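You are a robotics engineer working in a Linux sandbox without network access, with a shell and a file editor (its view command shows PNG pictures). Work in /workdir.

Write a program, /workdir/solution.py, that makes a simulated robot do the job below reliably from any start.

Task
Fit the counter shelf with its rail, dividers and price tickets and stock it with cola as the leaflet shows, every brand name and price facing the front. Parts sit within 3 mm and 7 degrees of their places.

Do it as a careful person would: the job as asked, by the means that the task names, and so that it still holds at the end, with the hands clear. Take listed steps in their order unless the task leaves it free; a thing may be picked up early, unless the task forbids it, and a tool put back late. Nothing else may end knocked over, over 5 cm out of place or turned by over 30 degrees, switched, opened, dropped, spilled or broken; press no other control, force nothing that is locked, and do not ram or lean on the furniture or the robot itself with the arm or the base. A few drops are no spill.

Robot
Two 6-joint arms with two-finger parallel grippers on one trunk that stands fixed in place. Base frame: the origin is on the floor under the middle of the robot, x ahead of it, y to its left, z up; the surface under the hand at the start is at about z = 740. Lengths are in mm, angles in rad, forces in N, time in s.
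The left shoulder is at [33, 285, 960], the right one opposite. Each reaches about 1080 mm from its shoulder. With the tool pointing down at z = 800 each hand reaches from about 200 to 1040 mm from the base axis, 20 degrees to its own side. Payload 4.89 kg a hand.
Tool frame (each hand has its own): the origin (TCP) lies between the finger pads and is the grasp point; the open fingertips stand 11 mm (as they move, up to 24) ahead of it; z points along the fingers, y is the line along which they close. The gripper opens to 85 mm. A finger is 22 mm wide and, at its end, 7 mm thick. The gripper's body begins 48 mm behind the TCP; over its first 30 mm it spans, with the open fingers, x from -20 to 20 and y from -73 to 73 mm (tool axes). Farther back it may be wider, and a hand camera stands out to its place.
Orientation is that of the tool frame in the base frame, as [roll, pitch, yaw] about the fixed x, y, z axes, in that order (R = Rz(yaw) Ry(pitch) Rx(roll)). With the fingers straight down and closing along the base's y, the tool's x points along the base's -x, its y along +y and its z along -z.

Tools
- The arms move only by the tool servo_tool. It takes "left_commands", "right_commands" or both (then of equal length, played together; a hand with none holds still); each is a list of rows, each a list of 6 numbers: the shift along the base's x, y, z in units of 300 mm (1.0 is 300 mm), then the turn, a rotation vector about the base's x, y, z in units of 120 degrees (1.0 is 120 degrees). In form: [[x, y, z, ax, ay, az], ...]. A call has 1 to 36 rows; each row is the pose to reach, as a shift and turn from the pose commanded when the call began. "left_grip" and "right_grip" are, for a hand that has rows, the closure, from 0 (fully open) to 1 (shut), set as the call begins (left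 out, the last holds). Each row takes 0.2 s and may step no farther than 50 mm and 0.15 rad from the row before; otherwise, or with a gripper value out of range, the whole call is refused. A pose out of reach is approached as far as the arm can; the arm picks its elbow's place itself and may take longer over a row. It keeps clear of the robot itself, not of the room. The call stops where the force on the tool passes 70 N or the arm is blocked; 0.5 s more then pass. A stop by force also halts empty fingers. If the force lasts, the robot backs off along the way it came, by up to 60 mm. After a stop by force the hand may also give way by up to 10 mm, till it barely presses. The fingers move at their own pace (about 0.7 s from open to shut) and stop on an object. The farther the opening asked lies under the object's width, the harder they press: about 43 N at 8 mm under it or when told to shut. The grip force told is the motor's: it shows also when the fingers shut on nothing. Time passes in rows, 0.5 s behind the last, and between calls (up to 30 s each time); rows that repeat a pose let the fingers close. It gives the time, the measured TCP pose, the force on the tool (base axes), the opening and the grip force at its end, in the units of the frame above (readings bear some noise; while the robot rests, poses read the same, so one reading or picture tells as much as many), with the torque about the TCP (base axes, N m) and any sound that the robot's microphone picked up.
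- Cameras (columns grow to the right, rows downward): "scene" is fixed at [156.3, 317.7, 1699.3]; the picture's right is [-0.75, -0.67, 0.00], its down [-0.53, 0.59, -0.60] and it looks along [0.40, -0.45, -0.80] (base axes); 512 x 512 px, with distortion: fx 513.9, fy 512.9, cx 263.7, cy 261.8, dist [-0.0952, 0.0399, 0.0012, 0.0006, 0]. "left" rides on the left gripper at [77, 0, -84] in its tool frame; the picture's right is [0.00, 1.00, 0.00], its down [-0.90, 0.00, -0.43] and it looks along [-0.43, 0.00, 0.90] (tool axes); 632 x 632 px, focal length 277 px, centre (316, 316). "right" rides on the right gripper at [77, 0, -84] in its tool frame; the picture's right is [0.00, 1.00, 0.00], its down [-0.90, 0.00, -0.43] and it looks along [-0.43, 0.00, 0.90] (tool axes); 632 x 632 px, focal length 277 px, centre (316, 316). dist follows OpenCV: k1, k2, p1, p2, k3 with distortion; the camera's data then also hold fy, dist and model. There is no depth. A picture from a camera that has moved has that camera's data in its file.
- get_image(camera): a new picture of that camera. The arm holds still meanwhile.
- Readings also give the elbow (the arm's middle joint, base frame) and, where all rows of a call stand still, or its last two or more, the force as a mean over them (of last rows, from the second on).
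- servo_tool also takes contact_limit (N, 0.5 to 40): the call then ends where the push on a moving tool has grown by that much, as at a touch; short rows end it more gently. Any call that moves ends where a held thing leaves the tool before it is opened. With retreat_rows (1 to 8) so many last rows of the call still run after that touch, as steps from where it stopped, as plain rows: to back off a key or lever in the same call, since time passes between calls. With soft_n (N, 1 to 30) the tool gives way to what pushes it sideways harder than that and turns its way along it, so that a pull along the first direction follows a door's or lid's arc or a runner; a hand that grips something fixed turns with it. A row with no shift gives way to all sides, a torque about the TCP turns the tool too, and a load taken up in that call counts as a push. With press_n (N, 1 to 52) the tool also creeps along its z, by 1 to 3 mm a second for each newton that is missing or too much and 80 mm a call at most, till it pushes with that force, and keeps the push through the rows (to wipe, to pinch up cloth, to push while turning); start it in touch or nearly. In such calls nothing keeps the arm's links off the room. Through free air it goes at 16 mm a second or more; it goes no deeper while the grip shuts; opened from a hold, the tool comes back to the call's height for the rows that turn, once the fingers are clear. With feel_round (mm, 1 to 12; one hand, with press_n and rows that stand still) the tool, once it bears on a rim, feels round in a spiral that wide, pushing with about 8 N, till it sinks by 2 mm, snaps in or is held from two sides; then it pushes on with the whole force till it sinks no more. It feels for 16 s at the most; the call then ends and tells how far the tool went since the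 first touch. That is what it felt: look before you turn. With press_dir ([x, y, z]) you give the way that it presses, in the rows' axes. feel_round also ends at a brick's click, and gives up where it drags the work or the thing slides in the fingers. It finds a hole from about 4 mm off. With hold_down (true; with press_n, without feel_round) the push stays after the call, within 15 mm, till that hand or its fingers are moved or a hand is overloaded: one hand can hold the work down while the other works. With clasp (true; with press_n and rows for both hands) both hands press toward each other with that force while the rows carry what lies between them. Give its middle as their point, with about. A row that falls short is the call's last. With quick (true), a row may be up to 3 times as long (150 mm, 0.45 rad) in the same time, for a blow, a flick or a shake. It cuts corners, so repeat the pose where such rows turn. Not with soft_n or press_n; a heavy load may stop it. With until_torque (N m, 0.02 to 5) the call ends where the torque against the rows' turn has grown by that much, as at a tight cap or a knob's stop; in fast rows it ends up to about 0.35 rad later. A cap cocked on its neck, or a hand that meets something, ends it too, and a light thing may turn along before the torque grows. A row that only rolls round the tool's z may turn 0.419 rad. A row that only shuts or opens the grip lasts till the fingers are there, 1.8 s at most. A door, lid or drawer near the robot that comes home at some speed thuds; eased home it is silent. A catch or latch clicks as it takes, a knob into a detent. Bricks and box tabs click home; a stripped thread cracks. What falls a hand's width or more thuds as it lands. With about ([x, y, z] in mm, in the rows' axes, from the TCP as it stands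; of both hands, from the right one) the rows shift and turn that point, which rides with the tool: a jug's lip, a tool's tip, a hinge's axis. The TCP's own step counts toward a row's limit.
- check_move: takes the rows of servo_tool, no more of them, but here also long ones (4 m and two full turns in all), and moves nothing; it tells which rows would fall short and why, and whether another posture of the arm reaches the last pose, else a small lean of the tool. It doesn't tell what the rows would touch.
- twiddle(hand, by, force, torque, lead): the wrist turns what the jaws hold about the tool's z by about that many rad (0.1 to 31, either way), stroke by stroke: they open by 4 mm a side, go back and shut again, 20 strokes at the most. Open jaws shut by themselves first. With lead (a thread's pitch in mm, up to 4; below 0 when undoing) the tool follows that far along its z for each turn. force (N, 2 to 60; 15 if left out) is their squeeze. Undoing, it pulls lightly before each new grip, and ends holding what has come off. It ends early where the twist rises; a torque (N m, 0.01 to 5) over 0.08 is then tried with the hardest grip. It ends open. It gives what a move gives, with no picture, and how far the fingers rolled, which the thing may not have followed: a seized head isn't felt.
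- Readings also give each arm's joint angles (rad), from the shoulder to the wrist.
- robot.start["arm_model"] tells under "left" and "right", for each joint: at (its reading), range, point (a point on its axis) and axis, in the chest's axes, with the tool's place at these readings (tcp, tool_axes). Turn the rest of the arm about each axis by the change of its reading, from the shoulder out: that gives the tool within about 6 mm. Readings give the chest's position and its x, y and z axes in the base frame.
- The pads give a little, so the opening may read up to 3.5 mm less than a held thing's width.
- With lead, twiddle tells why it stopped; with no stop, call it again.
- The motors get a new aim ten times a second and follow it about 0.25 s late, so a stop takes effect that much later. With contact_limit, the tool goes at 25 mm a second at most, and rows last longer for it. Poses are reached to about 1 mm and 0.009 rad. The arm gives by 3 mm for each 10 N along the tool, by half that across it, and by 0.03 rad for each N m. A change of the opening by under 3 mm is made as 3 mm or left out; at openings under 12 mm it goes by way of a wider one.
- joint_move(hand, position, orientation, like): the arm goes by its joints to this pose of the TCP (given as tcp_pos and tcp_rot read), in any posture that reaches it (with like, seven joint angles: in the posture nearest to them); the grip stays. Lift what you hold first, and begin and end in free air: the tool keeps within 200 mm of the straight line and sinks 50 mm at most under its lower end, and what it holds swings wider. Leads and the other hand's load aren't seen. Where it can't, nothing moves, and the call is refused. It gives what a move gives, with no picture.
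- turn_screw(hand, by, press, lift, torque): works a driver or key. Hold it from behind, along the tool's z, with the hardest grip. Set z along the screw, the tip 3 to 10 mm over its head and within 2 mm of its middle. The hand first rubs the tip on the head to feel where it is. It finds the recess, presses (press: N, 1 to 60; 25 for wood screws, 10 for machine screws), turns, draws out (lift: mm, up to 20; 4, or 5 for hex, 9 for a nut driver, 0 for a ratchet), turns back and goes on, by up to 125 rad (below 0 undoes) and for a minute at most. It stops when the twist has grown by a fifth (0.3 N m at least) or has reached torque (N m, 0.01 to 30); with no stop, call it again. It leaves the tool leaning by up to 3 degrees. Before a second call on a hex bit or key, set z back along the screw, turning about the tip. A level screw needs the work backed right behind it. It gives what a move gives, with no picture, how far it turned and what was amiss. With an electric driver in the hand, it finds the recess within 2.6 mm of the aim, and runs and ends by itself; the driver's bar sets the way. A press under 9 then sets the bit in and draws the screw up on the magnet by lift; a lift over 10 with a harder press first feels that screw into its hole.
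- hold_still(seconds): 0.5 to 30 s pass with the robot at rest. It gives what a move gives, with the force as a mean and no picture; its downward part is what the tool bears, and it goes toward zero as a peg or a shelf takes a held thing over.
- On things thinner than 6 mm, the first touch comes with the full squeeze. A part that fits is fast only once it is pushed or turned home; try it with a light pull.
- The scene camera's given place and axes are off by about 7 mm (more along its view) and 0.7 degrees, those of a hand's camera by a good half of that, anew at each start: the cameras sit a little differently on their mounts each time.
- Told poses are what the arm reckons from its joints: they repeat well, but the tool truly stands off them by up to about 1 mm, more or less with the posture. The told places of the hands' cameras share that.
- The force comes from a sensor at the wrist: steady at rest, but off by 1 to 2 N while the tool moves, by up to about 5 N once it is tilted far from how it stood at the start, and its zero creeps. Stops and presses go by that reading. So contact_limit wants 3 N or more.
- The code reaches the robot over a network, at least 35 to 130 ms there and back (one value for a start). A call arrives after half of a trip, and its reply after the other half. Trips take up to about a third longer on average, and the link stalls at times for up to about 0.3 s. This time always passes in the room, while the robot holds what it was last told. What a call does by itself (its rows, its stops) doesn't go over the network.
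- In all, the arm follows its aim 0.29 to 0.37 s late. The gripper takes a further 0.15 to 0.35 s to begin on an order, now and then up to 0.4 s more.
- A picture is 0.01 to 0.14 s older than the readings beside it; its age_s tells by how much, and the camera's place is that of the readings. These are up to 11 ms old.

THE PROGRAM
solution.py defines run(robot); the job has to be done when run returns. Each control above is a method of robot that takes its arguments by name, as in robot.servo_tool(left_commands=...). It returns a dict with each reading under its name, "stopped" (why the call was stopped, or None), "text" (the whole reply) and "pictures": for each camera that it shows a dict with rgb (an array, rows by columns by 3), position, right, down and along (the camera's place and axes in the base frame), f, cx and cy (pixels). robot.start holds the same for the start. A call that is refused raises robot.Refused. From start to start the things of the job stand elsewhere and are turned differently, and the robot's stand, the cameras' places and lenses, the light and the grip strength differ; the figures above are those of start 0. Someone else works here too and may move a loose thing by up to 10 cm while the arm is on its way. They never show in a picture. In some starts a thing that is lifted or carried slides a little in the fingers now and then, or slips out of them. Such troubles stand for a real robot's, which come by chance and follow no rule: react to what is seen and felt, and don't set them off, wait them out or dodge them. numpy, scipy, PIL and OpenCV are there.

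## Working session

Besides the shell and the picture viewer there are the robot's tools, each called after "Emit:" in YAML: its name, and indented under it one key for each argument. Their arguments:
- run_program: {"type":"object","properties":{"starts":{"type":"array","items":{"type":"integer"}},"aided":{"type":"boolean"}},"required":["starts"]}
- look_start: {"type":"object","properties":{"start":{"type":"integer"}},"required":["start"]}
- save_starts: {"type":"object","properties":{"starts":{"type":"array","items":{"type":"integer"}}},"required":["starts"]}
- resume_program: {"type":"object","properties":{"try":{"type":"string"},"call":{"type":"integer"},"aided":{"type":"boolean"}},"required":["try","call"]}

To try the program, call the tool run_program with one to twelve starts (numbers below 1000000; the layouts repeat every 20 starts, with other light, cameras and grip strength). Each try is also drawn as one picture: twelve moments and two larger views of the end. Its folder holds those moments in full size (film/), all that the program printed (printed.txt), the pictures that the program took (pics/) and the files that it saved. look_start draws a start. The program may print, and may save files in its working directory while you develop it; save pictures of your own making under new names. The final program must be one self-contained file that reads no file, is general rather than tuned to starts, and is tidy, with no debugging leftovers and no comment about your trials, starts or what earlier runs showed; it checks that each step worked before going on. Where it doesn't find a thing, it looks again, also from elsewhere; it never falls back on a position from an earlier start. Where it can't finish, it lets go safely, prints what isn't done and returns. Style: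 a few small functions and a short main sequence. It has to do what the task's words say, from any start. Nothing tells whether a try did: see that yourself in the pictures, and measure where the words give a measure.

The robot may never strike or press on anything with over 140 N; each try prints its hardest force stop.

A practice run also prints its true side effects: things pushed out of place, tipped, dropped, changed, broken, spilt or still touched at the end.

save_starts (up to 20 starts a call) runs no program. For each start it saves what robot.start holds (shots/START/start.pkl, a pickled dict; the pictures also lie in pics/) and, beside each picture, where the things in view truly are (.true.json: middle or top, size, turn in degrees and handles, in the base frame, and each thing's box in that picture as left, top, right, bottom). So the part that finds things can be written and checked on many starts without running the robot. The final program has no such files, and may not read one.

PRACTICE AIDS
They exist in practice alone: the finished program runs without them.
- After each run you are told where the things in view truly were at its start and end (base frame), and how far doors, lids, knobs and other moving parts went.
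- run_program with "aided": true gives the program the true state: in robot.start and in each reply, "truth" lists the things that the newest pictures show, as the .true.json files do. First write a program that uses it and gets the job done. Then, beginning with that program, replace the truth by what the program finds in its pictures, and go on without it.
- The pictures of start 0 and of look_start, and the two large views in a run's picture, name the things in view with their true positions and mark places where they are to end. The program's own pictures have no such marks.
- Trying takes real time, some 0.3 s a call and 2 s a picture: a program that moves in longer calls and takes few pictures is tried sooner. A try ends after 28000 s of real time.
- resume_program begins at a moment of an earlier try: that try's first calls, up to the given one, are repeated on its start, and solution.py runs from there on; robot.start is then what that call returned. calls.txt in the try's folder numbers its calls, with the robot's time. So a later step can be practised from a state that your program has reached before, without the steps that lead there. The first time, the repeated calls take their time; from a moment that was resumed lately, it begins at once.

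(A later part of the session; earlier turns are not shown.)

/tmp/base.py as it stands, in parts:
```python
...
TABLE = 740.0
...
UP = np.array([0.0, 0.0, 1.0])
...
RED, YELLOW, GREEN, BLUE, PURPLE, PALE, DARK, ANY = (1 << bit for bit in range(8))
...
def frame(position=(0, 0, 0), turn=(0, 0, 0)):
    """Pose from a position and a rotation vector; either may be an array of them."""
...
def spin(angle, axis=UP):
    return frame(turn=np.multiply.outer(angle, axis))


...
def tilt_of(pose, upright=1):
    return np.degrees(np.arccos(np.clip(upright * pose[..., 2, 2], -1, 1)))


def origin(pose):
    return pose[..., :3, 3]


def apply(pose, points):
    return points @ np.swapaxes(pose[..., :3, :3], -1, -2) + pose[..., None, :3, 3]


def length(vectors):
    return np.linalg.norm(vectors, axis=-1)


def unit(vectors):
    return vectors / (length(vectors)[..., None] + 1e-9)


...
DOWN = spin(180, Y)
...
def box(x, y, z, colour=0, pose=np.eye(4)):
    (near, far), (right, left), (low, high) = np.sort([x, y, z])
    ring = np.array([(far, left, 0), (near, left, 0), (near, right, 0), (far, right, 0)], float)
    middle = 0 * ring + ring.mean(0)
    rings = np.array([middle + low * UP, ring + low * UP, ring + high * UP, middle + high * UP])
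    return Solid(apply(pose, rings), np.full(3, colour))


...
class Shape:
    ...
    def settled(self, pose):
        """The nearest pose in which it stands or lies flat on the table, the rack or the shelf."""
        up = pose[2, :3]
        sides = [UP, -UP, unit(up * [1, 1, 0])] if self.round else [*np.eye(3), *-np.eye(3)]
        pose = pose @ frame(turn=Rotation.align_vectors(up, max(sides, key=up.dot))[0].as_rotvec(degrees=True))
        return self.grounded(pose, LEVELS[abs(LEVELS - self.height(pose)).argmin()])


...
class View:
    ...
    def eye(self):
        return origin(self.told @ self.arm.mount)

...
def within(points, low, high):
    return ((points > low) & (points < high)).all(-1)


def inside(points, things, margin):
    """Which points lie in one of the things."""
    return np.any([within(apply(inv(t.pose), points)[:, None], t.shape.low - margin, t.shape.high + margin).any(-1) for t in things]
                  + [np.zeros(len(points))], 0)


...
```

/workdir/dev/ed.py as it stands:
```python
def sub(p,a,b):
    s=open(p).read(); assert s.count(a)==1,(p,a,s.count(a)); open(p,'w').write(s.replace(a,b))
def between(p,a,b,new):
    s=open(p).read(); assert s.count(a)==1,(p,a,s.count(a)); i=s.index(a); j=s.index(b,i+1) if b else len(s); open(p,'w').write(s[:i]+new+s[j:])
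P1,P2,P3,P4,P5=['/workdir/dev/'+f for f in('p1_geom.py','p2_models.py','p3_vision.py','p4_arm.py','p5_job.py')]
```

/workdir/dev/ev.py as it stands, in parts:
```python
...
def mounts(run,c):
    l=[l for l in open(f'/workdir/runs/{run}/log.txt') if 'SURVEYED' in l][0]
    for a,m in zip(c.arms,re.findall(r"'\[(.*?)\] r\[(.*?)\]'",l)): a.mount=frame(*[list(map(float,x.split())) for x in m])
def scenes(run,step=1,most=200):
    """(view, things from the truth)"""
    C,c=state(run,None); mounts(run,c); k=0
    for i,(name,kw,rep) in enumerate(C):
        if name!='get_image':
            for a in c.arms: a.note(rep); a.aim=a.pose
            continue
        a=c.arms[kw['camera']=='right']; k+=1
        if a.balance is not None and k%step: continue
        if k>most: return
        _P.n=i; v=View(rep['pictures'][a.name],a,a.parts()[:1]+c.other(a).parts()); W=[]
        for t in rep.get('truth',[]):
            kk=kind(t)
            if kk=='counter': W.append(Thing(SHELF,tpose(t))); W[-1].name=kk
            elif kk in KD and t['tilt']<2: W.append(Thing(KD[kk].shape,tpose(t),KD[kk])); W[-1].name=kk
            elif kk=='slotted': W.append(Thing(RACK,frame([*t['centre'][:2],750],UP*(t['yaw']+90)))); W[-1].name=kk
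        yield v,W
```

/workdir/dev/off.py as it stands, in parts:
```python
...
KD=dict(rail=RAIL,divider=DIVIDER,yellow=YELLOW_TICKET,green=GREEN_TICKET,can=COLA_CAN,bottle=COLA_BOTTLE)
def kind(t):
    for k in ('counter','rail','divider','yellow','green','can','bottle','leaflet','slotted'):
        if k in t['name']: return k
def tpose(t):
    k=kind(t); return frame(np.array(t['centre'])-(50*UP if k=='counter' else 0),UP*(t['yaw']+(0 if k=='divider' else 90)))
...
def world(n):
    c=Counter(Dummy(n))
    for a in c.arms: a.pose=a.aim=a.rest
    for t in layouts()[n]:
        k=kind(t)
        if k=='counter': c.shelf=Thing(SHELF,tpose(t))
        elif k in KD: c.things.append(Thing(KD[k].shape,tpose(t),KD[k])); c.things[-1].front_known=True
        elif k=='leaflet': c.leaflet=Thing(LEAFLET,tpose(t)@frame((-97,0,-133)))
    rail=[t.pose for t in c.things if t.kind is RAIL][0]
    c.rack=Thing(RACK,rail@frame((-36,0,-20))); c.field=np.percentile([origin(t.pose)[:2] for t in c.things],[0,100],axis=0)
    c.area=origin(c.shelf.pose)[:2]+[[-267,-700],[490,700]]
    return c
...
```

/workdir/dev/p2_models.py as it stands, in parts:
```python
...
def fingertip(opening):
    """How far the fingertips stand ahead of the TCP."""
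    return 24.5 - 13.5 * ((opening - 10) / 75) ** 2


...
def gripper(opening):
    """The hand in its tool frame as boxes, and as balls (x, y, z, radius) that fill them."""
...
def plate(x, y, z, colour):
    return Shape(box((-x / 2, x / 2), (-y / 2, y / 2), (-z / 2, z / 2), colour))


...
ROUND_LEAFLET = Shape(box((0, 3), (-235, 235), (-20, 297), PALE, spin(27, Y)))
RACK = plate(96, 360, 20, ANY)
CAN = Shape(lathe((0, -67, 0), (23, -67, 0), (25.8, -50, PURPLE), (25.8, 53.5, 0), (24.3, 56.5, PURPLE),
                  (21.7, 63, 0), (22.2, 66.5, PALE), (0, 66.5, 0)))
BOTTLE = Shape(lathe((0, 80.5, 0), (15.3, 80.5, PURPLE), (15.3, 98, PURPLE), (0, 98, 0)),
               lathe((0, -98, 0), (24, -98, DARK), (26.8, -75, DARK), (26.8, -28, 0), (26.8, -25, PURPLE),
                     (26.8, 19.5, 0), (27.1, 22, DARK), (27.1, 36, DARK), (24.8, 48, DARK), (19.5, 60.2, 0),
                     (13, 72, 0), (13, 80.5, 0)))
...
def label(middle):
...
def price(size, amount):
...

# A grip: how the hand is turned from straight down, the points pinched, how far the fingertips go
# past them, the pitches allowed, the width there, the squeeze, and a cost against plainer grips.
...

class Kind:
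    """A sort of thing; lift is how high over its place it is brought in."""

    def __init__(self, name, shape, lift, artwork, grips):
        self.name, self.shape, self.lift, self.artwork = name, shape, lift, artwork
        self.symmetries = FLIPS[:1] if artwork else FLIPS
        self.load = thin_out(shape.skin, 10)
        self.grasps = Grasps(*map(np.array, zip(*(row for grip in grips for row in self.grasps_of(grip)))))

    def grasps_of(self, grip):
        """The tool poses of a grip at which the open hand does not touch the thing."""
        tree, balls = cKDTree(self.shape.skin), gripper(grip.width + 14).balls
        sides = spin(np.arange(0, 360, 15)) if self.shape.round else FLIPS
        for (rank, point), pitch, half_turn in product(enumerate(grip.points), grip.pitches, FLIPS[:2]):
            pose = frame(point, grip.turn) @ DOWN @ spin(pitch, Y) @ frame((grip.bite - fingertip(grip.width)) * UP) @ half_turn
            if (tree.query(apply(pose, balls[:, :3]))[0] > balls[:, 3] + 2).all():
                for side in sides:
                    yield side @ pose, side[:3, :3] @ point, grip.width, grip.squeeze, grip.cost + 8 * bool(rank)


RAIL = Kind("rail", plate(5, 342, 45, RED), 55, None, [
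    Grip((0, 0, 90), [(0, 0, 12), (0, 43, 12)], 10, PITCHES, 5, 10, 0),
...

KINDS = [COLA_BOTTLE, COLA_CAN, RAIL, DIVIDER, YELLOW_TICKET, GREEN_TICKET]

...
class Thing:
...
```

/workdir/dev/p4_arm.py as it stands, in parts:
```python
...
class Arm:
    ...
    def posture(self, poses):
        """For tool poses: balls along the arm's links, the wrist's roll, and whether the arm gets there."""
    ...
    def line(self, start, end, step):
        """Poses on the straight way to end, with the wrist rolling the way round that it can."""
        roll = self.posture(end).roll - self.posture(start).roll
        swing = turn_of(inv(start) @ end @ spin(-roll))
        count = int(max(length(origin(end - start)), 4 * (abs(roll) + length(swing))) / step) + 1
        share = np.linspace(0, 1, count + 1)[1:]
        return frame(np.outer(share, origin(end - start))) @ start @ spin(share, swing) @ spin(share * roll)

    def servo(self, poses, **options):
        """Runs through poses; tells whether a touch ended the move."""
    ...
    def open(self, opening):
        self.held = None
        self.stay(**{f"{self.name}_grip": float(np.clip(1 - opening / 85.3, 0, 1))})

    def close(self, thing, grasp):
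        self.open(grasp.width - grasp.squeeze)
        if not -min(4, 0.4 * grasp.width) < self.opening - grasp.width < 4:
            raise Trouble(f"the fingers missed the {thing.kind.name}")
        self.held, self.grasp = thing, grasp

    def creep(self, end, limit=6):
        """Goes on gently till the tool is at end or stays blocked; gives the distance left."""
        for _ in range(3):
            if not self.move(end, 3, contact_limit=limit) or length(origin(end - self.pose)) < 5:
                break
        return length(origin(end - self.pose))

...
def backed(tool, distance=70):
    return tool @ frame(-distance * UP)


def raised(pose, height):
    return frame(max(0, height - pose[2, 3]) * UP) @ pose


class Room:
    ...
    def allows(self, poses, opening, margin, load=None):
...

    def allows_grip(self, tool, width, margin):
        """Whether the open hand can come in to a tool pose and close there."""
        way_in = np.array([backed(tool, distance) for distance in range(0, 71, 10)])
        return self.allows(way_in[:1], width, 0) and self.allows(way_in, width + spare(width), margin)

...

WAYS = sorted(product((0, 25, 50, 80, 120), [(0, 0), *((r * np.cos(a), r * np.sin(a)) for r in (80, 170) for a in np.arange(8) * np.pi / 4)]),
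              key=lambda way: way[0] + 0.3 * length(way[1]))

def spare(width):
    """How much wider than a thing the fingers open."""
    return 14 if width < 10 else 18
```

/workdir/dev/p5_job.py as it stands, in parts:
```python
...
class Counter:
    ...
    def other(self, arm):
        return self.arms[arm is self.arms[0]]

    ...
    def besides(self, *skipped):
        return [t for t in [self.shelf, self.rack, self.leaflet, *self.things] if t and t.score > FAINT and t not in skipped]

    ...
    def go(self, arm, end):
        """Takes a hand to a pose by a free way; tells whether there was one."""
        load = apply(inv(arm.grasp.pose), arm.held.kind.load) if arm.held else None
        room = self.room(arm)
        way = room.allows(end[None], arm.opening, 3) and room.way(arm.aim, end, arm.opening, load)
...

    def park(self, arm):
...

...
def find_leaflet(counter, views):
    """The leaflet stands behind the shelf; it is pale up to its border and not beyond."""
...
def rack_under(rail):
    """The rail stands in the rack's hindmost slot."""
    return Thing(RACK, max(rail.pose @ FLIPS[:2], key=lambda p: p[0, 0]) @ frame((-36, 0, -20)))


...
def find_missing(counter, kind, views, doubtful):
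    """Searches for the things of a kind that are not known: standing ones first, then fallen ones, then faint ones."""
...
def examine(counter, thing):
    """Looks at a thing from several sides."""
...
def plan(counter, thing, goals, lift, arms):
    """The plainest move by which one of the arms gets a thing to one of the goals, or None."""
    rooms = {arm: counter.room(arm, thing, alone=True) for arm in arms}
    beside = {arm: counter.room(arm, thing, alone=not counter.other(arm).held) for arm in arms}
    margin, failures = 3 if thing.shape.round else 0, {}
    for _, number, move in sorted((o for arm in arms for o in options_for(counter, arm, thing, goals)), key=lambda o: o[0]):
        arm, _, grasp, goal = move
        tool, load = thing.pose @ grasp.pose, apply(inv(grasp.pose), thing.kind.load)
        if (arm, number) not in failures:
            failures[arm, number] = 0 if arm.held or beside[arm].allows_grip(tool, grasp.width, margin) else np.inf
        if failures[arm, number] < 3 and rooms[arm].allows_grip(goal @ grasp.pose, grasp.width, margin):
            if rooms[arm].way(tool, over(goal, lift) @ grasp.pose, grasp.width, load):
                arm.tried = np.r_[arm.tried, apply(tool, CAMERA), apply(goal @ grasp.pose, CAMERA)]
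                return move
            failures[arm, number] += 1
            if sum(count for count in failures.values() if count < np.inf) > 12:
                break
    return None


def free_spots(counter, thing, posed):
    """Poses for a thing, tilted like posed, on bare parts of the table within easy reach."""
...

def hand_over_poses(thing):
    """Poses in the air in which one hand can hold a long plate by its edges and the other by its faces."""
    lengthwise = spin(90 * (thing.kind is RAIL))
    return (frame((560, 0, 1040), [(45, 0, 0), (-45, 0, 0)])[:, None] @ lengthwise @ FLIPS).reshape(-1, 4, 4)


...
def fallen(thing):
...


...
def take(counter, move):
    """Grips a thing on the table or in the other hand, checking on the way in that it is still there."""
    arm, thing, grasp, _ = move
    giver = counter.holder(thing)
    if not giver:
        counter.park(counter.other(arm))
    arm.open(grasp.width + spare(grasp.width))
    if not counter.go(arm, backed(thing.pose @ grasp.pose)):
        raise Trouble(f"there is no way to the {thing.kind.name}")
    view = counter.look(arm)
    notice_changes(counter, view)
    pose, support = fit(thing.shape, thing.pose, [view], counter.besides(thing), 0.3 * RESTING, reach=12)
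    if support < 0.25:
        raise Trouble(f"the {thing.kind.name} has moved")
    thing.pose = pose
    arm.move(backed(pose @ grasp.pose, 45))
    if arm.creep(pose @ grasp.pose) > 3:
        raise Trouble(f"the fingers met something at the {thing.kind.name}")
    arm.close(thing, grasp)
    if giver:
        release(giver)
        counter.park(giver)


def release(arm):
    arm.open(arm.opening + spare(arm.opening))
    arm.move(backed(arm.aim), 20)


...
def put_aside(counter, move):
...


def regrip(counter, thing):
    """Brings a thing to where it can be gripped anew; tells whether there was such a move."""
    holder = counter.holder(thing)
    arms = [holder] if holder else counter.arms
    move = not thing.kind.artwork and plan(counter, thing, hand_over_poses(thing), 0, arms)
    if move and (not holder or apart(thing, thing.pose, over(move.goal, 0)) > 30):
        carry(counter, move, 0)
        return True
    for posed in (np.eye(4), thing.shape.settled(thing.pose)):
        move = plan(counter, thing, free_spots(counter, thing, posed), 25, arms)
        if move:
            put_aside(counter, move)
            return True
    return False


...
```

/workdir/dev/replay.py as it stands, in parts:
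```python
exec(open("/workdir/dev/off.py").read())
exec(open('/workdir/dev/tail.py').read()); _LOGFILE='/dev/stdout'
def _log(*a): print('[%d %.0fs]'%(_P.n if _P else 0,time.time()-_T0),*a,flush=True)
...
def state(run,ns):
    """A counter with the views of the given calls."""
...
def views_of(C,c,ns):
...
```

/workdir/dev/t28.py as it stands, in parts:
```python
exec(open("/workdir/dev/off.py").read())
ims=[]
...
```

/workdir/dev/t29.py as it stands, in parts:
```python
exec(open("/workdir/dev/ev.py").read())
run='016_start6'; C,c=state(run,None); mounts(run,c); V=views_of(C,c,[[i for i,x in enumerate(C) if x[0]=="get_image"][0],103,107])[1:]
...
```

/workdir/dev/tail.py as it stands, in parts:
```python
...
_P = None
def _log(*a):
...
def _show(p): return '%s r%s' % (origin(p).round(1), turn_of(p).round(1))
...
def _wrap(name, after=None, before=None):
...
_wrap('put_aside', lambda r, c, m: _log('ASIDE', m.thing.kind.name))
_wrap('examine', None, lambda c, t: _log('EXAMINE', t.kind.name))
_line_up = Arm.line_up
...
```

View /workdir/pics/a.png

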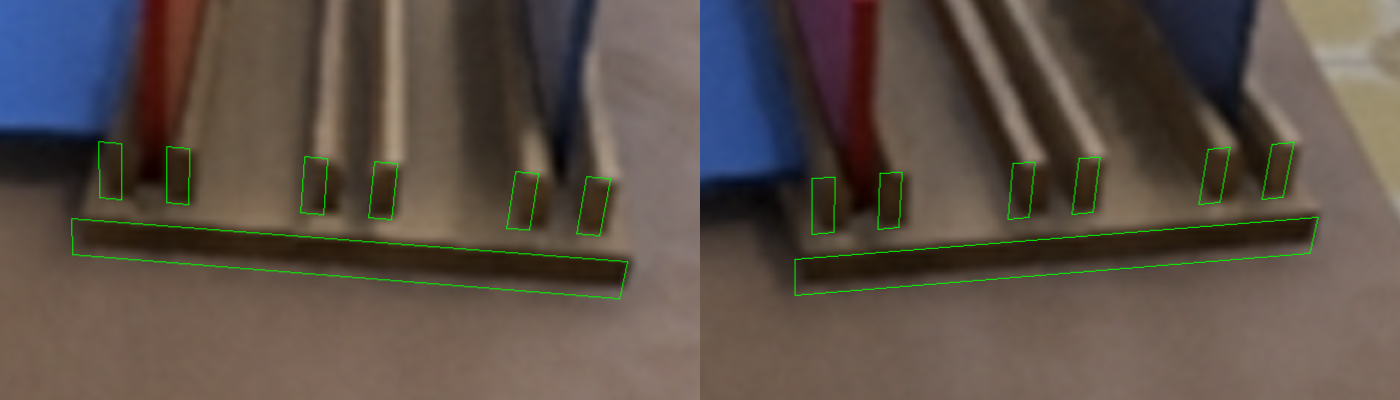

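```bash
cd /workdir && python - <<'E'
import sys; sys.path.insert(0,'dev')
from ed import *
sub(P2,"RACK = plate(96, 360, 20, ANY)","RACK = Shape(box((-48, 48), (-180, 180), (0, 8), ANY), *(box((x - 2, x + 2), (-171, 171), (8, 20)) for x in (-42, -30, -6, 6, 30, 42)))")
sub(P5,"@ frame((-36, 0, -20)))","@ frame((-36, 0, TABLE - rail.pose[2, 3])))")
between(P2,"# A grip: how the hand","class Kind:",'''# A grip: how the hand is turned from straight down, the points pinched, how far the fingertips go past
# them, the pitches allowed, the width there, how much wider the fingers open and how much narrower
# they shut, and a cost against plainer grips.
Grip = namedtuple("Grip", "turn points bite pitches width spare squeeze cost")
Grasps = namedtuple("Grasps", "pose pinch width spare squeeze cost")
PITCHES = (0, -15, 15, -30, 30, -45, 45)
STEEP = (-30, 30, -45, 45, -60, 60)


''')
sub(P2,"yield side @ pose, side[:3, :3] @ point, grip.width, grip.squeeze, grip.cost + 8 * bool(rank)","yield side @ pose, side[:3, :3] @ point, grip.width, grip.spare, grip.squeeze, grip.cost + 8 * bool(rank)")
sub(P2,"gripper(grip.width + 14).balls","gripper(grip.width + grip.spare).balls")
between(P2,'RAIL = Kind("rail"',"KINDS = [",'''# The first grip of each kind is the usual one; the others are for things that have fallen.
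RAIL = Kind("rail", plate(5, 342, 45, RED), 55, None, [
    Grip((0, 0, 90), [(0, y, 12) for y in (0, 43, 100)], 10, PITCHES, 5, 14, 10, 0),
    Grip((0, 90, 90), [(0, y, 0) for y in (60, 30, 90, 120, 150)], 1.5, [0], 45, 10, 10, 20)])
DIVIDER = Kind("divider", plate(123, 4, 60, BLUE), 58, None, [
    Grip((0, 0, 0), [(x, 0, 10) for x in (0, 25, 42)], 13, PITCHES, 4, 14, 10, 0),
    Grip((90, 0, 0), [(x, 0, 0) for x in (40, 52, 22)], 1, [0], 60, 10, 10, 20)])
TICKET_GRIPS = [
    Grip((0, 0, 0), [(0, 0, 10)], 10, PITCHES, 56, 18, 3, 0), Grip((0, 0, 0), [(0, 0, 0)], -8, STEEP, 56, 10, 3, 20),
    Grip((0, 0, 90), [(0, 0, 14)], 8, PITCHES[:5], 5, 14, 10, 20),
    Grip((0, 90, 0), [(0, 0, z) for z in (0, 15)], 1.5, [0], 56, 10, 3, 30),
    Grip((120 / 3 ** 0.5,) * 3, [(0, y, 0) for y in (0, 18)], 1.5, [0], 50, 10, 3, 30)]
YELLOW_TICKET = Kind("yellow ticket", plate(5, 56, 50, YELLOW), 40, price(300, "2.50"), TICKET_GRIPS)
GREEN_TICKET = Kind("green ticket", plate(5, 56, 50, GREEN), 40, price(250, "2.00"), TICKET_GRIPS)
COLA_CAN = Kind("can", CAN, 80, label(0), [
    Grip((0, 0, 0), [(0, 0, 32), (0, 0, 42)], 10, PITCHES + STEEP[4:], 53, 18, 10, 0),
    Grip((0, 90, 0), [(0, 0, z) for z in (0, -35, 35)], 10, (0, -25, 25), 53, 12, 10, 30)])
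COLA_BOTTLE = Kind("bottle", BOTTLE, 80, label(-5.5), [
    Grip((0, 0, 0), [(0, 0, 88)], 11, PITCHES[:5], 30, 18, 10, 0), Grip((0, 0, 0), [(0, 0, 22)], 10, STEEP, 53, 18, 10, 20),
    Grip((0, 90, 0), [(0, 0, z) for z in (-10, -50, 25)], 10, (0, -25, 25), 53, 12, 10, 30)])

''')
between(P4,"\n\ndef spare(width):",None,"")
between(P4,"    def allows_grip(","WAYS = sorted",'''    def allows_grip(self, tool, grasp, margin):
        """Whether the open hand can come in to a tool pose and close there."""
        way_in = np.array([backed(tool, distance) for distance in range(0, 71, 10)])
        return self.allows(way_in[:1], grasp.width, 0) and self.allows(way_in, grasp.width + grasp.spare, margin)

    def way(self, start, end, opening, load=None):
        """Corner poses of a free way: up, across, perhaps round something, and down. None if there is none."""
        lowest = max(start[2, 3], end[2, 3]) if load is not None else 1020
        middle = self.arm.line(start, end, 12)

        @lru_cache(None)
        def clear_of(height, leaving):
            """The corner over the start or the end, if the way to it is free."""
            pose = start if leaving else end
            corner = raised(pose, height)
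            if not self.arm.posture(corner).reached:
                corner = frame(25 * leaving * UP) @ pose
            return corner if self.allows(self.arm.line(pose, corner, 12), opening, -1) else None

        for rise, aside in WAYS if load is not None else WAYS + [(-50, (0, 0)), (-100, (0, 0))]:
            high = lowest + rise
            via = [raised(frame((*aside, 0)) @ middle[len(middle) // 2], high)]
            starts = [[clear_of(high, True), *via * any(aside)]]
            if load is not None and high > start[2, 3] + 60:
                starts.insert(0, [clear_of(start[2, 3] + 25, True), *via])
            for corners in starts:
                corners += [clear_of(high, False), end]
                if all(corner is not None for corner in corners) and self.allows_corners(corners, opening, load):
                    return corners
        return None

    def allows_corners(self, corners, opening, load):
        """Whether a way is free, by a margin that grows away from its ends."""
        poses = np.concatenate([self.arm.line(a, b, 12) for a, b in zip(corners, corners[1:])])
        margin = (0.3 * cdist(origin(poses), origin(np.array([corners[0], corners[-1]]))).min(1)).clip(3, 18)
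        return all(self.allows(poses[k::4], opening, margin[k::4], load) for k in range(min(4, len(poses))))


''')
sub(P4,"if not -min(4, 0.4 * grasp.width) <","if not -min(5, 0.4 * grasp.width) <")
sub(P5,"allows_grip(tool, grasp.width, margin)","allows_grip(tool, grasp, margin)")
sub(P5,"allows_grip(goal @ grasp.pose, grasp.width, margin)","allows_grip(goal @ grasp.pose, grasp, margin)")
sub(P5,"arm.open(grasp.width + spare(grasp.width))","arm.open(grasp.width + grasp.spare)")
sub(P5,"arm.open(arm.opening + spare(arm.opening))","arm.open(arm.grasp.width + arm.grasp.spare)")
sub(P5,'''def regrip(counter, thing):''','''def drags(counter, thing):
    """Level shifts that take a thing to where it lies free without ramming anything, the shortest first."""
    points, others = apply(thing.pose, thing.kind.load), counter.besides(thing)
    room, touching, shifts = counter.room(counter.arms[0], thing), inside(points, others, -1).mean(), []
    for direction in (counter.shelf.pose @ spin(np.arange(0, 360, 3)))[:, :3, 0]:
        for distance in range(10, 400, 10):
            moved = points + distance * direction
            if inside(moved, others, -1).mean() > touching + 0.02 or not within(moved[:, :2], *counter.area + [[25], [-25]]).all():
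                break
            if distance > 30 and room.tree.query(moved)[0].min() > 22:
                shifts.append(distance * direction)
                break
    return sorted(shifts, key=length)


def drag(counter, thing):
    """Slides a fallen plate out of a tight spot under the shut fingertips; tells whether there was a way."""
    face = np.eye(3)[thing.shape.half.argmin()]
    if abs(thing.pose[2, :3] @ face) < 0.85:
        return False
    for shift, arm, turn in product(drags(counter, thing)[:8], counter.arms, (0, 90, -90, 45, -45)):
        lead = 0.4 * thing.shape.half * (1 - face) * (unit(shift) @ thing.pose[:3, :3])
        tool = frame(apply(thing.pose, lead[None])[0] + (fingertip(0) + 6) * UP, turn * UP) @ DOWN
        way = np.r_[arm.line(backed(tool), tool, 12), arm.line(tool, frame(shift) @ tool, 12)]
        if counter.room(arm, thing, alone=True).allows(way, 0, 0):
            counter.park(counter.other(arm))
            arm.open(0)
            if counter.go(arm, backed(tool)):
                arm.creep(backed(tool, -8), 4)
                arm.servo(arm.line(arm.aim, frame(shift) @ arm.aim, 12), press_n=6)
                arm.move(backed(arm.aim))
                thing.pose = frame(shift) @ thing.pose
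                examine(counter, thing)
                return True
    return False


def regrip(counter, thing):''')
sub(P5,'''    for posed in (np.eye(4), thing.shape.settled(thing.pose)):
        move = plan(counter, thing, free_spots(counter, thing, posed), 25, arms)
        if move:
            put_aside(counter, move)
            return True
    return False
''','''    for posed in resting_poses(thing, holder):
        move = plan(counter, thing, free_spots(counter, thing, posed), 25, arms)
        if move:
            put_aside(counter, move)
            return True
    return not holder and not thing.shape.round and drag(counter, thing)
''')
sub(P5,'''def hand_over_poses(''','''def resting_poses(thing, holder):
    """How a thing may be put down to be gripped anew: upright, or else the way it is, but never on its head."""
    poses = [np.eye(4)] * bool(thing.kind.artwork) + [thing.shape.settled(thing.pose)]
    if thing.shape.round and tilt_of(poses[1]) > 100:
        return poses[:1] + [spin(90, Y) @ spin(roll) for roll in range(0, 360, 30) if holder]
    return poses


def hand_over_poses(''')
s=open('dev/off.py').read().replace("rail@frame((-36,0,-20))","rail@frame((-36,0,-30))"); open('dev/off.py','w').write(s)
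s=open('dev/ev.py').read().replace("[*t['centre'][:2],750]","[*t['centre'][:2],740]"); open('dev/ev.py','w').write(s)
sub('dev/tail.py',"_wrap('examine'","_wrap('drag', lambda r, c, t: _log('PLAN DRAG', r, _show(t.pose)))\n_wrap('examine'")
E
cat > dev/t30.py <<'E'
exec(open("/workdir/dev/ev.py").read())
def scene(run,lo,hi,fallen_kind):
    C,c=state(run,None); mounts(run,c); ns=[i for i,x in enumerate(C) if x[0]=='get_image']
    first=[next(i for i in ns if C[i][1]['camera']==h) for h in('left','right')]
    V=[v for v in views_of(C,c,first+[i for i in ns if lo<=i<=hi]) if v.n>=lo]
    w=world(int(run.split('start')[1])); c.shelf,c.rack,c.area,c.field=w.shelf,w.rack,w.area,w.field; T={}
    for i in ns:
        if lo<=i<=hi:
            for t in C[i][2]['truth']: T[t['name'],tuple(np.round(np.array(t['centre'])/8))]=t
    odd=[]
    for t in T.values():
        k=kind(t)
        if k in KD and t['tilt']<3:
            if all(length(origin(u.pose)-t['centre'])>12 for u in c.things): c.things.append(Thing(KD[k].shape,tpose(t),KD[k])); c.things[-1].front_known=True
        elif k in KD: odd.append(t)
    find_leaflet(c,V); _P.truth=odd or _P.truth
    for a in c.arms: a.pose=a.aim=a.rest; a.opening=85
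    return c,V,odd
if __name__=='__main__':
  print({k:len(v.grasps.pose) for k,v in KD.items()})
  for run,lo,hi,k in [('016_start6',56,100,'divider'),('016_start9',56,100,'divider')]:
    c,V,odd=scene(run,lo,hi,k); print(odd[0]); find_missing(c,KD[k],V,[]); th=c.things[-1]
    t=time.time(); print(plan(c,th,hand_over_poses(th),0,c.arms) is not None,[s.round() for s in drags(c,th)[:6]],time.time()-t)
E
python dev/t30.py | cut -c1-200
```

```text
{'rail': 156, 'divider': 192, 'yellow': 176, 'green': 176, 'can': 1296, 'bottle': 960}
[98 5s]   leaflet [976.7  47.3 740. ] r[0.  0.  3.6] 0.79
{'name': 'shelf divider', 'centre': [611.0, 53.0, 749.0], 'size': [123.0, 4.0, 60.0], 'yaw': -82.0, 'tilt': 88, 'foot_top_z': [746.0, 752.0]}
[98 14s]   measure divider 0.26 [576.1  79.2 750. ] r[   7.5 -123.7 -123.7] [0.21, 0.24, 0.25, 0.26]  14 ERR [-34.9  26.2   1. ] yaw 89.0 tilt 90.0/88
[98 14s]   measure divider 0.64 [611.5  52.  750. ] r[65.6 74.7 74.7] [0.36, 0.32, 0.21, 0.64]  14 ERR [ 0.5 -1.   1. ] yaw -0.6 tilt 90.0/88
[98 14s] PLAN divider [611.5  52.  750. ] r[65.6 74.7 74.7] None
False [array([-18., 169.,   0.]), array([-27., 168.,   0.]), array([-35., 166.,   0.]), array([-44., 164.,   0.]), array([-53., 162.,   0.]), array([ -9., 170.,   0.])] 0.9078600406646729
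[98 20s]   leaflet [871.4   7.8 740. ] r[0.  0.  3.3] 0.81
{'name': 'shelf divider', 'centre': [508.0, -29.0, 747.0], 'size': [123.0, 4.0, 60.0], 'yaw': -90.0, 'tilt': 82, 'foot_top_z': [740.0, 755.0]}
[98 29s]   measure divider 0.60 [508.1 -27.8 748. ] r[ 69.1 -69.5 -69.5] [0.84, 0.18, 0.32, 0.6]  14 ERR [0.1 1.2 1. ] yaw -0.3 tilt 90.0/82
[98 29s] PLAN divider [508.1 -27.8 748. ] r[ 69.1 -69.5 -69.5] None
False [array([ 62., 190.,   0.]), array([ 72., 270.,   0.]), array([ 71., 333.,   0.]), array([  36., -338.,    0.]), array([  -0., -340.,    0.]), array([  18., -340.,    0.])] 0.7158088684082031
```

```bash
cd /workdir; wc -l dev/p[1-5]_*.py; cat dev/p1_geom.py dev/p2_models.py
```

```text
  163 dev/p1_geom.py
  166 dev/p2_models.py
  232 dev/p3_vision.py
  209 dev/p4_arm.py
  620 dev/p5_job.py
 1390 total
"""Fits out the counter shelf and stocks it with cola as the leaflet shows.

Every thing is a small coloured model. The hand cameras find it by colour and measure it by its
outline; the same models serve to plan grips and paths that touch nothing else. While one hand
sets a part in, the other one watches. Lengths are in mm, angles in degrees, and poses are
4 x 4 matrices in the robot's base frame.
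"""
from collections import namedtuple
from contextlib import suppress
from functools import lru_cache
from itertools import islice, product

import cv2
import numpy as np
from numpy.linalg import inv
from scipy.spatial import cKDTree
from scipy.spatial.distance import cdist
from scipy.spatial.transform import Rotation

TABLE = 740.0
LEVELS = np.array([0, 6, 8, 20, 30])  # the table, the ticket pockets, the rack's slots and top, the shelf's floor
UP = np.array([0.0, 0.0, 1.0])
RANDOM = np.random.default_rng(0)
RED, YELLOW, GREEN, BLUE, PURPLE, PALE, DARK, ANY = (1 << bit for bit in range(8))


class Trouble(Exception):
    """A step did not work out."""


class Blocked(Trouble):
    """An arm did not get to where it was sent."""


# ---------------------------------------------------------------- poses

def frame(position=(0, 0, 0), turn=(0, 0, 0)):
    """Pose from a position and a rotation vector; either may be an array of them."""
    position, turn = np.broadcast_arrays(np.array(position, float), np.array(turn, float))
    pose = np.tile(np.eye(4), position.shape[:-1] + (1, 1))
    pose[..., :3, :3] = Rotation.from_rotvec(np.radians(turn).reshape(-1, 3)).as_matrix().reshape(turn.shape + (3,))
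    pose[..., :3, 3] = position
    return pose


def spin(angle, axis=UP):
    return frame(turn=np.multiply.outer(angle, axis))


def turn_of(pose):
    return Rotation.from_matrix(pose[..., :3, :3]).as_rotvec(degrees=True)


def tilt_of(pose, upright=1):
    return np.degrees(np.arccos(np.clip(upright * pose[..., 2, 2], -1, 1)))


def origin(pose):
    return pose[..., :3, 3]


def apply(pose, points):
    return points @ np.swapaxes(pose[..., :3, :3], -1, -2) + pose[..., None, :3, 3]


def length(vectors):
    return np.linalg.norm(vectors, axis=-1)


def unit(vectors):
    return vectors / (length(vectors)[..., None] + 1e-9)


def dot(a, b):
    return (a * b).sum(-1)


X, Y = np.eye(3)[:2]
DOWN = spin(180, Y)
FLIPS = frame(turn=[(0, 0, 0), (0, 0, 180), (180, 0, 0), (0, 180, 0)])


# ---------------------------------------------------------------- shapes

Solid = namedtuple("Solid", "rings colours")
Edges = namedtuple("Edges", "point along normal beyond limit colour")


def box(x, y, z, colour=0, pose=np.eye(4)):
    (near, far), (right, left), (low, high) = np.sort([x, y, z])
    ring = np.array([(far, left, 0), (near, left, 0), (near, right, 0), (far, right, 0)], float)
    middle = 0 * ring + ring.mean(0)
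    rings = np.array([middle + low * UP, ring + low * UP, ring + high * UP, middle + high * UP])
    return Solid(apply(pose, rings), np.full(3, colour))


def lathe(*profile):
    """A round solid from (radius, height, colour from there on), foot first."""
    ring = spin(np.arange(0, 360, 10))[:, :3, 0]
    return Solid(np.array([radius * ring + z * UP for radius, z, _ in profile]), np.array([p[2] for p in profile[:-1]]))


def faces_of(solid):
    """The four corners of each face, counter-clockwise from outside, by ring and place in the ring."""
    onward = np.roll(solid.rings, -1, 1)
    return np.array([solid.rings[:-1], onward[:-1], onward[1:], solid.rings[1:]])


def skin_of(solid):
    """Points all over a solid's surface, some 3 mm apart."""
    points = []
    for a, b, c, d in faces_of(solid).reshape(4, -1, 3).swapaxes(0, 1):
        low, high = np.linspace([a, d], [b, c], int(max(length(b - a), length(c - d)) / 3) + 2, axis=1)
        points.append(np.linspace(low, high, int(length(d - a) / 3) + 2).reshape(-1, 3))
    return np.concatenate(points)


def edges_of(solid):
    """Points along each coloured face's border, with the normals of that face and of the face beyond."""
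    faces = faces_of(solid)
    normal = unit(np.cross(faces[2] - faces[0], faces[3] - faces[1]))
    below, above = (np.roll(normal, k, 0) * (np.roll(solid.colours, k) == solid.colours)[:, None, None] for k in (1, -1))
    beyond = np.array([below, np.roll(normal, -1, 1), above, np.roll(normal, 1, 1)])
    for side, ring, place in np.ndindex(faces.shape[:3]):
        a, b, other = faces[side, ring, place], faces[(side + 1) % 4, ring, place], beyond[side, ring, place]
        limit = 0.0 if faces.shape[2] > 4 and other.any() else 0.2
        count = int(np.ceil(length(b - a) / (3 + length(b - a) / 100))) if solid.colours[ring] else 0
        for point in np.linspace(a, b, 2 * count + 1)[1::2]:
            yield point, unit(b - a), normal[ring, place], other, limit, solid.colours[ring]


def select(table, rows):
    return type(table)(*(column[rows] for column in table))


def thin_out(points, cell):
    return points[np.unique(points // cell, axis=0, return_index=True)[1]]


class Shape:
    def __init__(self, *solids):
        self.low, self.high = (np.array([bound(s.rings, (0, 1)) for s in solids]) for bound in (np.min, np.max))
        self.half = np.maximum(self.high.max(0), -self.low.min(0))
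        self.round = solids[0].rings.shape[1] > 4
        self.corners = np.concatenate([s.rings.reshape(-1, 3) for s in solids])
        self.skin = thin_out(np.concatenate([skin_of(s) for s in solids]), 2)
        self.edges = Edges(*map(np.array, zip(*(row for s in solids for row in edges_of(s)))))
        marks = select(self.edges, RANDOM.permutation(len(self.edges.point))[:250])
        self.marks = marks._replace(point=marks.point + 2 * np.cross(marks.normal, marks.along))

    def height(self, poses):
        """How high over the table its lowest point is."""
        return apply(poses, self.corners)[..., 2].min(-1) - TABLE

    def grounded(self, poses, levels):
        return frame(np.multiply.outer(levels - self.height(poses), UP)) @ poses

    def settled(self, pose):
        """The nearest pose in which it stands or lies flat on the table, the rack or the shelf."""
        up = pose[2, :3]
        sides = [UP, -UP, unit(up * [1, 1, 0])] if self.round else [*np.eye(3), *-np.eye(3)]
        pose = pose @ frame(turn=Rotation.align_vectors(up, max(sides, key=up.dot))[0].as_rotvec(degrees=True))
        return self.grounded(pose, LEVELS[abs(LEVELS - self.height(pose)).argmin()])


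Bulk = namedtuple("Bulk", "low high balls")


def fingertip(opening):
    """How far the fingertips stand ahead of the TCP."""
    return 24.5 - 13.5 * ((opening - 10) / 75) ** 2


@lru_cache(None)
def gripper(opening):
    """The hand in its tool frame as boxes, and as balls (x, y, z, radius) that fill them."""
    gap, tip = opening / 2, fingertip(opening)
    finger = np.array([[(-11, gap, tip - 38), (11, gap + 8, tip)], [(-11, gap, tip - 40), (11, gap + 14, tip - 18)],
                       [(-19, gap + 2, -85), (19, gap + 32, tip - 38)]])
    body = [[(-20, -38, -88), (20, 38, -50)], [(-38, -38, -160), (38, 38, -84)],
            [(-57, -22, -125), (-30, 22, -86)], [(64, -18, -112), (97, 18, -78)]]
    low, high = np.sort(np.concatenate([finger, finger * [1, -1, 1], body]), 1).swapaxes(0, 1)
    balls = []
    for a, b in zip(low, high):
        radius = (b - a).min() / 2
        steps = [np.linspace(p + radius, q - radius, int(np.ceil((q - p) / radius - 1.01))) for p, q in zip(a, b)]
        balls += product(*steps, [radius])
    return Bulk(low, high, np.array(balls))


# ---------------------------------------------------------------- the things of the job
# Each has z up and its front towards -x when it is in its place.

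def shelf_solids():
    yield box((-57, 89), (-176, 176), (3, 30), PALE)
    yield box((83, 89), (-176, 176), (30, 100), PALE)
    yield box((-89, -57), (-135, 135), (3, 6), PALE)
    for side in (-1, 1):
        yield box((-57, 83), (side * 172, side * 176), (30, 70), PALE)
        yield box((-85.3, -73.7), (side * 54, side * 118), (6, 17.5))
        yield box((-52, -38), (side * 163, side * 172), (30, 62))
    for y in (-86, 0, 86):
        yield box((-39, -28), (y - 6.5, y + 6.5), (30, 52))
        yield box((73, 83), (y - 6.5, y + 6.5), (30, 70))


def plate(x, y, z, colour):
    return Shape(box((-x / 2, x / 2), (-y / 2, y / 2), (-z / 2, z / 2), colour))


SHELF = Shape(*shelf_solids())
LEAFLET = Shape(box((0, 3), (-210, 210), (0, 297), PALE, spin(27, Y)))
ROUND_LEAFLET = Shape(box((0, 3), (-235, 235), (-20, 297), PALE, spin(27, Y)))
RACK = Shape(box((-48, 48), (-180, 180), (0, 8), ANY), *(box((x - 2, x + 2), (-171, 171), (8, 20)) for x in (-42, -30, -6, 6, 30, 42)))
CAN = Shape(lathe((0, -67, 0), (23, -67, 0), (25.8, -50, PURPLE), (25.8, 53.5, 0), (24.3, 56.5, PURPLE),
                  (21.7, 63, 0), (22.2, 66.5, PALE), (0, 66.5, 0)))
BOTTLE = Shape(lathe((0, 80.5, 0), (15.3, 80.5, PURPLE), (15.3, 98, PURPLE), (0, 98, 0)),
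               lathe((0, -98, 0), (24, -98, DARK), (26.8, -75, DARK), (26.8, -28, 0), (26.8, -25, PURPLE),
                     (26.8, 19.5, 0), (27.1, 22, DARK), (27.1, 36, DARK), (24.8, 48, DARK), (19.5, 60.2, 0),
                     (13, 72, 0), (13, 80.5, 0)))

# Light patches of a product's label: from and to (degrees from the front), foot, top, slant, brightness.
LABEL = [(-47.5, 40, 0, 20.5, 0.39, 1.0), (-35, 36, 5, 15, 0, 0.65), (-25, 27, -14.5, -1.5, 0, 0.75),
         (-15, 18, -21, -16, 0, 0.4), (-140.5, -82, -21.5, -6.5, 0, 0.7), (-140, -90, -5, 20, 0, 0.2),
         (91.5, 94.5, -19, 20, 0, 0.35), (144.5, 147.5, -19, 20, 0, 0.35), (100, 140, -8, 10, 0, 0.25),
         (158, 176, -20, 21, 0, 0.55),
         *[(a + bend, a + bend + 6, foot, foot + 17.5, slant, 0.85) for a in (-76.5, -65.5, 58.5, 69.5)
           for bend, foot, slant in ((0, -16, 0.4), (7, 1.5, -0.4))]]

# Points on a surface, and how bright each is if the thing is turned by each of the turns.
Artwork = namedtuple("Artwork", "points normals turns patterns")


def label(middle):
    angle, height = np.meshgrid(np.arange(-180.0, 180), np.arange(-21.0, 21, 2))
    pattern = 0 * angle
    for left, right, foot, top, slant, brightness in LABEL:
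        upright = angle - slant * (height - foot)
        pattern[(left < upright) & (upright < right) & (foot < height) & (height < top)] = brightness
    pattern, normals = cv2.GaussianBlur(pattern, (0, 0), 2, sigmaY=0.7), -spin(angle[:, ::2].ravel())[:, :3, 0]
    return Artwork(26.3 * normals + (height[:, ::2].reshape(-1, 1) + middle) * UP, normals, spin(np.arange(360)),
                   np.array([np.roll(pattern, turn, 1)[:, ::2].ravel() for turn in range(360)]))


def lettering(text, width, height, weight):
    canvas = cv2.putText(np.zeros((200, 1200), np.uint8), text, (30, 130), cv2.FONT_HERSHEY_SIMPLEX, 4, 255, weight)
    left, top, across, down = cv2.boundingRect(canvas)
    return cv2.resize(canvas[top:top + down, left:left + across], (width, height), interpolation=cv2.INTER_AREA)


def price(size, amount):
    across, height = np.meshgrid(np.arange(25.5, -26, -1), np.arange(22.5, -23, -1))
    front, pattern = np.stack([0 * across - 2.5, across, height], -1).reshape(-1, 3), 0 * across
    pattern[2:8, 1:51] -= lettering(f"COLA {size} ml", 50, 6, 12)
    pattern[14:32, 8:44] -= lettering(amount, 36, 18, 24)
    upright, blank = cv2.GaussianBlur(pattern, (0, 0), 1).ravel(), np.zeros(len(front))
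    points, inverted = np.r_[front, front * [-1, -1, 1]], upright[::-1]
    return Artwork(points, unit(points * X), FLIPS, np.block([[upright, blank], [blank, upright], [inverted, blank], [blank, inverted]]))


# A grip: how the hand is turned from straight down, the points pinched, how far the fingertips go past
# them, the pitches allowed, the width there, how much wider the fingers open and how much narrower
# they shut, and a cost against plainer grips.
Grip = namedtuple("Grip", "turn points bite pitches width spare squeeze cost")
Grasps = namedtuple("Grasps", "pose pinch width spare squeeze cost")
PITCHES = (0, -15, 15, -30, 30, -45, 45)
STEEP = (-30, 30, -45, 45, -60, 60)


class Kind:
    """A sort of thing; lift is how high over its place it is brought in."""

    def __init__(self, name, shape, lift, artwork, grips):
        self.name, self.shape, self.lift, self.artwork = name, shape, lift, artwork
        self.symmetries = FLIPS[:1] if artwork else FLIPS
        self.load = thin_out(shape.skin, 10)
        self.grasps = Grasps(*map(np.array, zip(*(row for grip in grips for row in self.grasps_of(grip)))))

    def grasps_of(self, grip):
        """The tool poses of a grip at which the open hand does not touch the thing."""
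        tree, balls = cKDTree(self.shape.skin), gripper(grip.width + grip.spare).balls
        sides = spin(np.arange(0, 360, 15)) if self.shape.round else FLIPS
        for (rank, point), pitch, half_turn in product(enumerate(grip.points), grip.pitches, FLIPS[:2]):
            pose = frame(point, grip.turn) @ DOWN @ spin(pitch, Y) @ frame((grip.bite - fingertip(grip.width)) * UP) @ half_turn
            if (tree.query(apply(pose, balls[:, :3]))[0] > balls[:, 3] + 2).all():
                for side in sides:
                    yield side @ pose, side[:3, :3] @ point, grip.width, grip.spare, grip.squeeze, grip.cost + 8 * bool(rank)


# The first grip of each kind is the usual one; the others are for things that have fallen.
RAIL = Kind("rail", plate(5, 342, 45, RED), 55, None, [
    Grip((0, 0, 90), [(0, y, 12) for y in (0, 43, 100)], 10, PITCHES, 5, 14, 10, 0),
    Grip((0, 90, 90), [(0, y, 0) for y in (60, 30, 90, 120, 150)], 1.5, [0], 45, 10, 10, 20)])
DIVIDER = Kind("divider", plate(123, 4, 60, BLUE), 58, None, [
    Grip((0, 0, 0), [(x, 0, 10) for x in (0, 25, 42)], 13, PITCHES, 4, 14, 10, 0),
    Grip((90, 0, 0), [(x, 0, 0) for x in (40, 52, 22)], 1, [0], 60, 10, 10, 20)])
TICKET_GRIPS = [
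    Grip((0, 0, 0), [(0, 0, 10)], 10, PITCHES, 56, 18, 3, 0), Grip((0, 0, 0), [(0, 0, 0)], -8, STEEP, 56, 10, 3, 20),
    Grip((0, 0, 90), [(0, 0, 14)], 8, PITCHES[:5], 5, 14, 10, 20),
    Grip((0, 90, 0), [(0, 0, z) for z in (0, 15)], 1.5, [0], 56, 10, 3, 30),
    Grip((120 / 3 ** 0.5,) * 3, [(0, y, 0) for y in (0, 18)], 1.5, [0], 50, 10, 3, 30)]
YELLOW_TICKET = Kind("yellow ticket", plate(5, 56, 50, YELLOW), 40, price(300, "2.50"), TICKET_GRIPS)
GREEN_TICKET = Kind("green ticket", plate(5, 56, 50, GREEN), 40, price(250, "2.00"), TICKET_GRIPS)
COLA_CAN = Kind("can", CAN, 80, label(0), [
    Grip((0, 0, 0), [(0, 0, 32), (0, 0, 42)], 10, PITCHES + STEEP[4:], 53, 18, 10, 0),
    Grip((0, 90, 0), [(0, 0, z) for z in (0, -35, 35)], 10, (0, -25, 25), 53, 12, 10, 30)])
COLA_BOTTLE = Kind("bottle", BOTTLE, 80, label(-5.5), [
    Grip((0, 0, 0), [(0, 0, 88)], 11, PITCHES[:5], 30, 18, 10, 0), Grip((0, 0, 0), [(0, 0, 22)], 10, STEEP, 53, 18, 10, 20),
    Grip((0, 90, 0), [(0, 0, z) for z in (-10, -50, 25)], 10, (0, -25, 25), 53, 12, 10, 30)])

KINDS = [COLA_BOTTLE, COLA_CAN, RAIL, DIVIDER, YELLOW_TICKET, GREEN_TICKET]

# The leaflet's steps: what goes where, from the middle of the shelf's footprint on the table.
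Place = namedtuple("Place", "kind position")
PLACES = [Place(RAIL, (-44.8, 0, 52.5)), *[Place(DIVIDER, (20.4, y, 60)) for y in (86, 0, -86)],
          *[Place(kind, (x, y, 30 + kind.shape.half[2])) for x in (50.5, -9.5)
            for kind, y in ((COLA_CAN, -43), (COLA_CAN, -129), (COLA_BOTTLE, 43), (COLA_BOTTLE, 129))],
          Place(YELLOW_TICKET, (-79.5, 86, 31)), Place(GREEN_TICKET, (-79.5, -86, 31))]


# How well a fit agrees with the pictures: below FAINT the thing is not there, above CLEAR it surely is.
FAINT, CLEAR = 0.15, 0.27


class Thing:
    def __init__(self, shape, pose, kind=None):
        self.shape, self.pose, self.kind = shape, pose, kind
        self.score = 1.0
        self.front_known = not (kind and kind.artwork)
```

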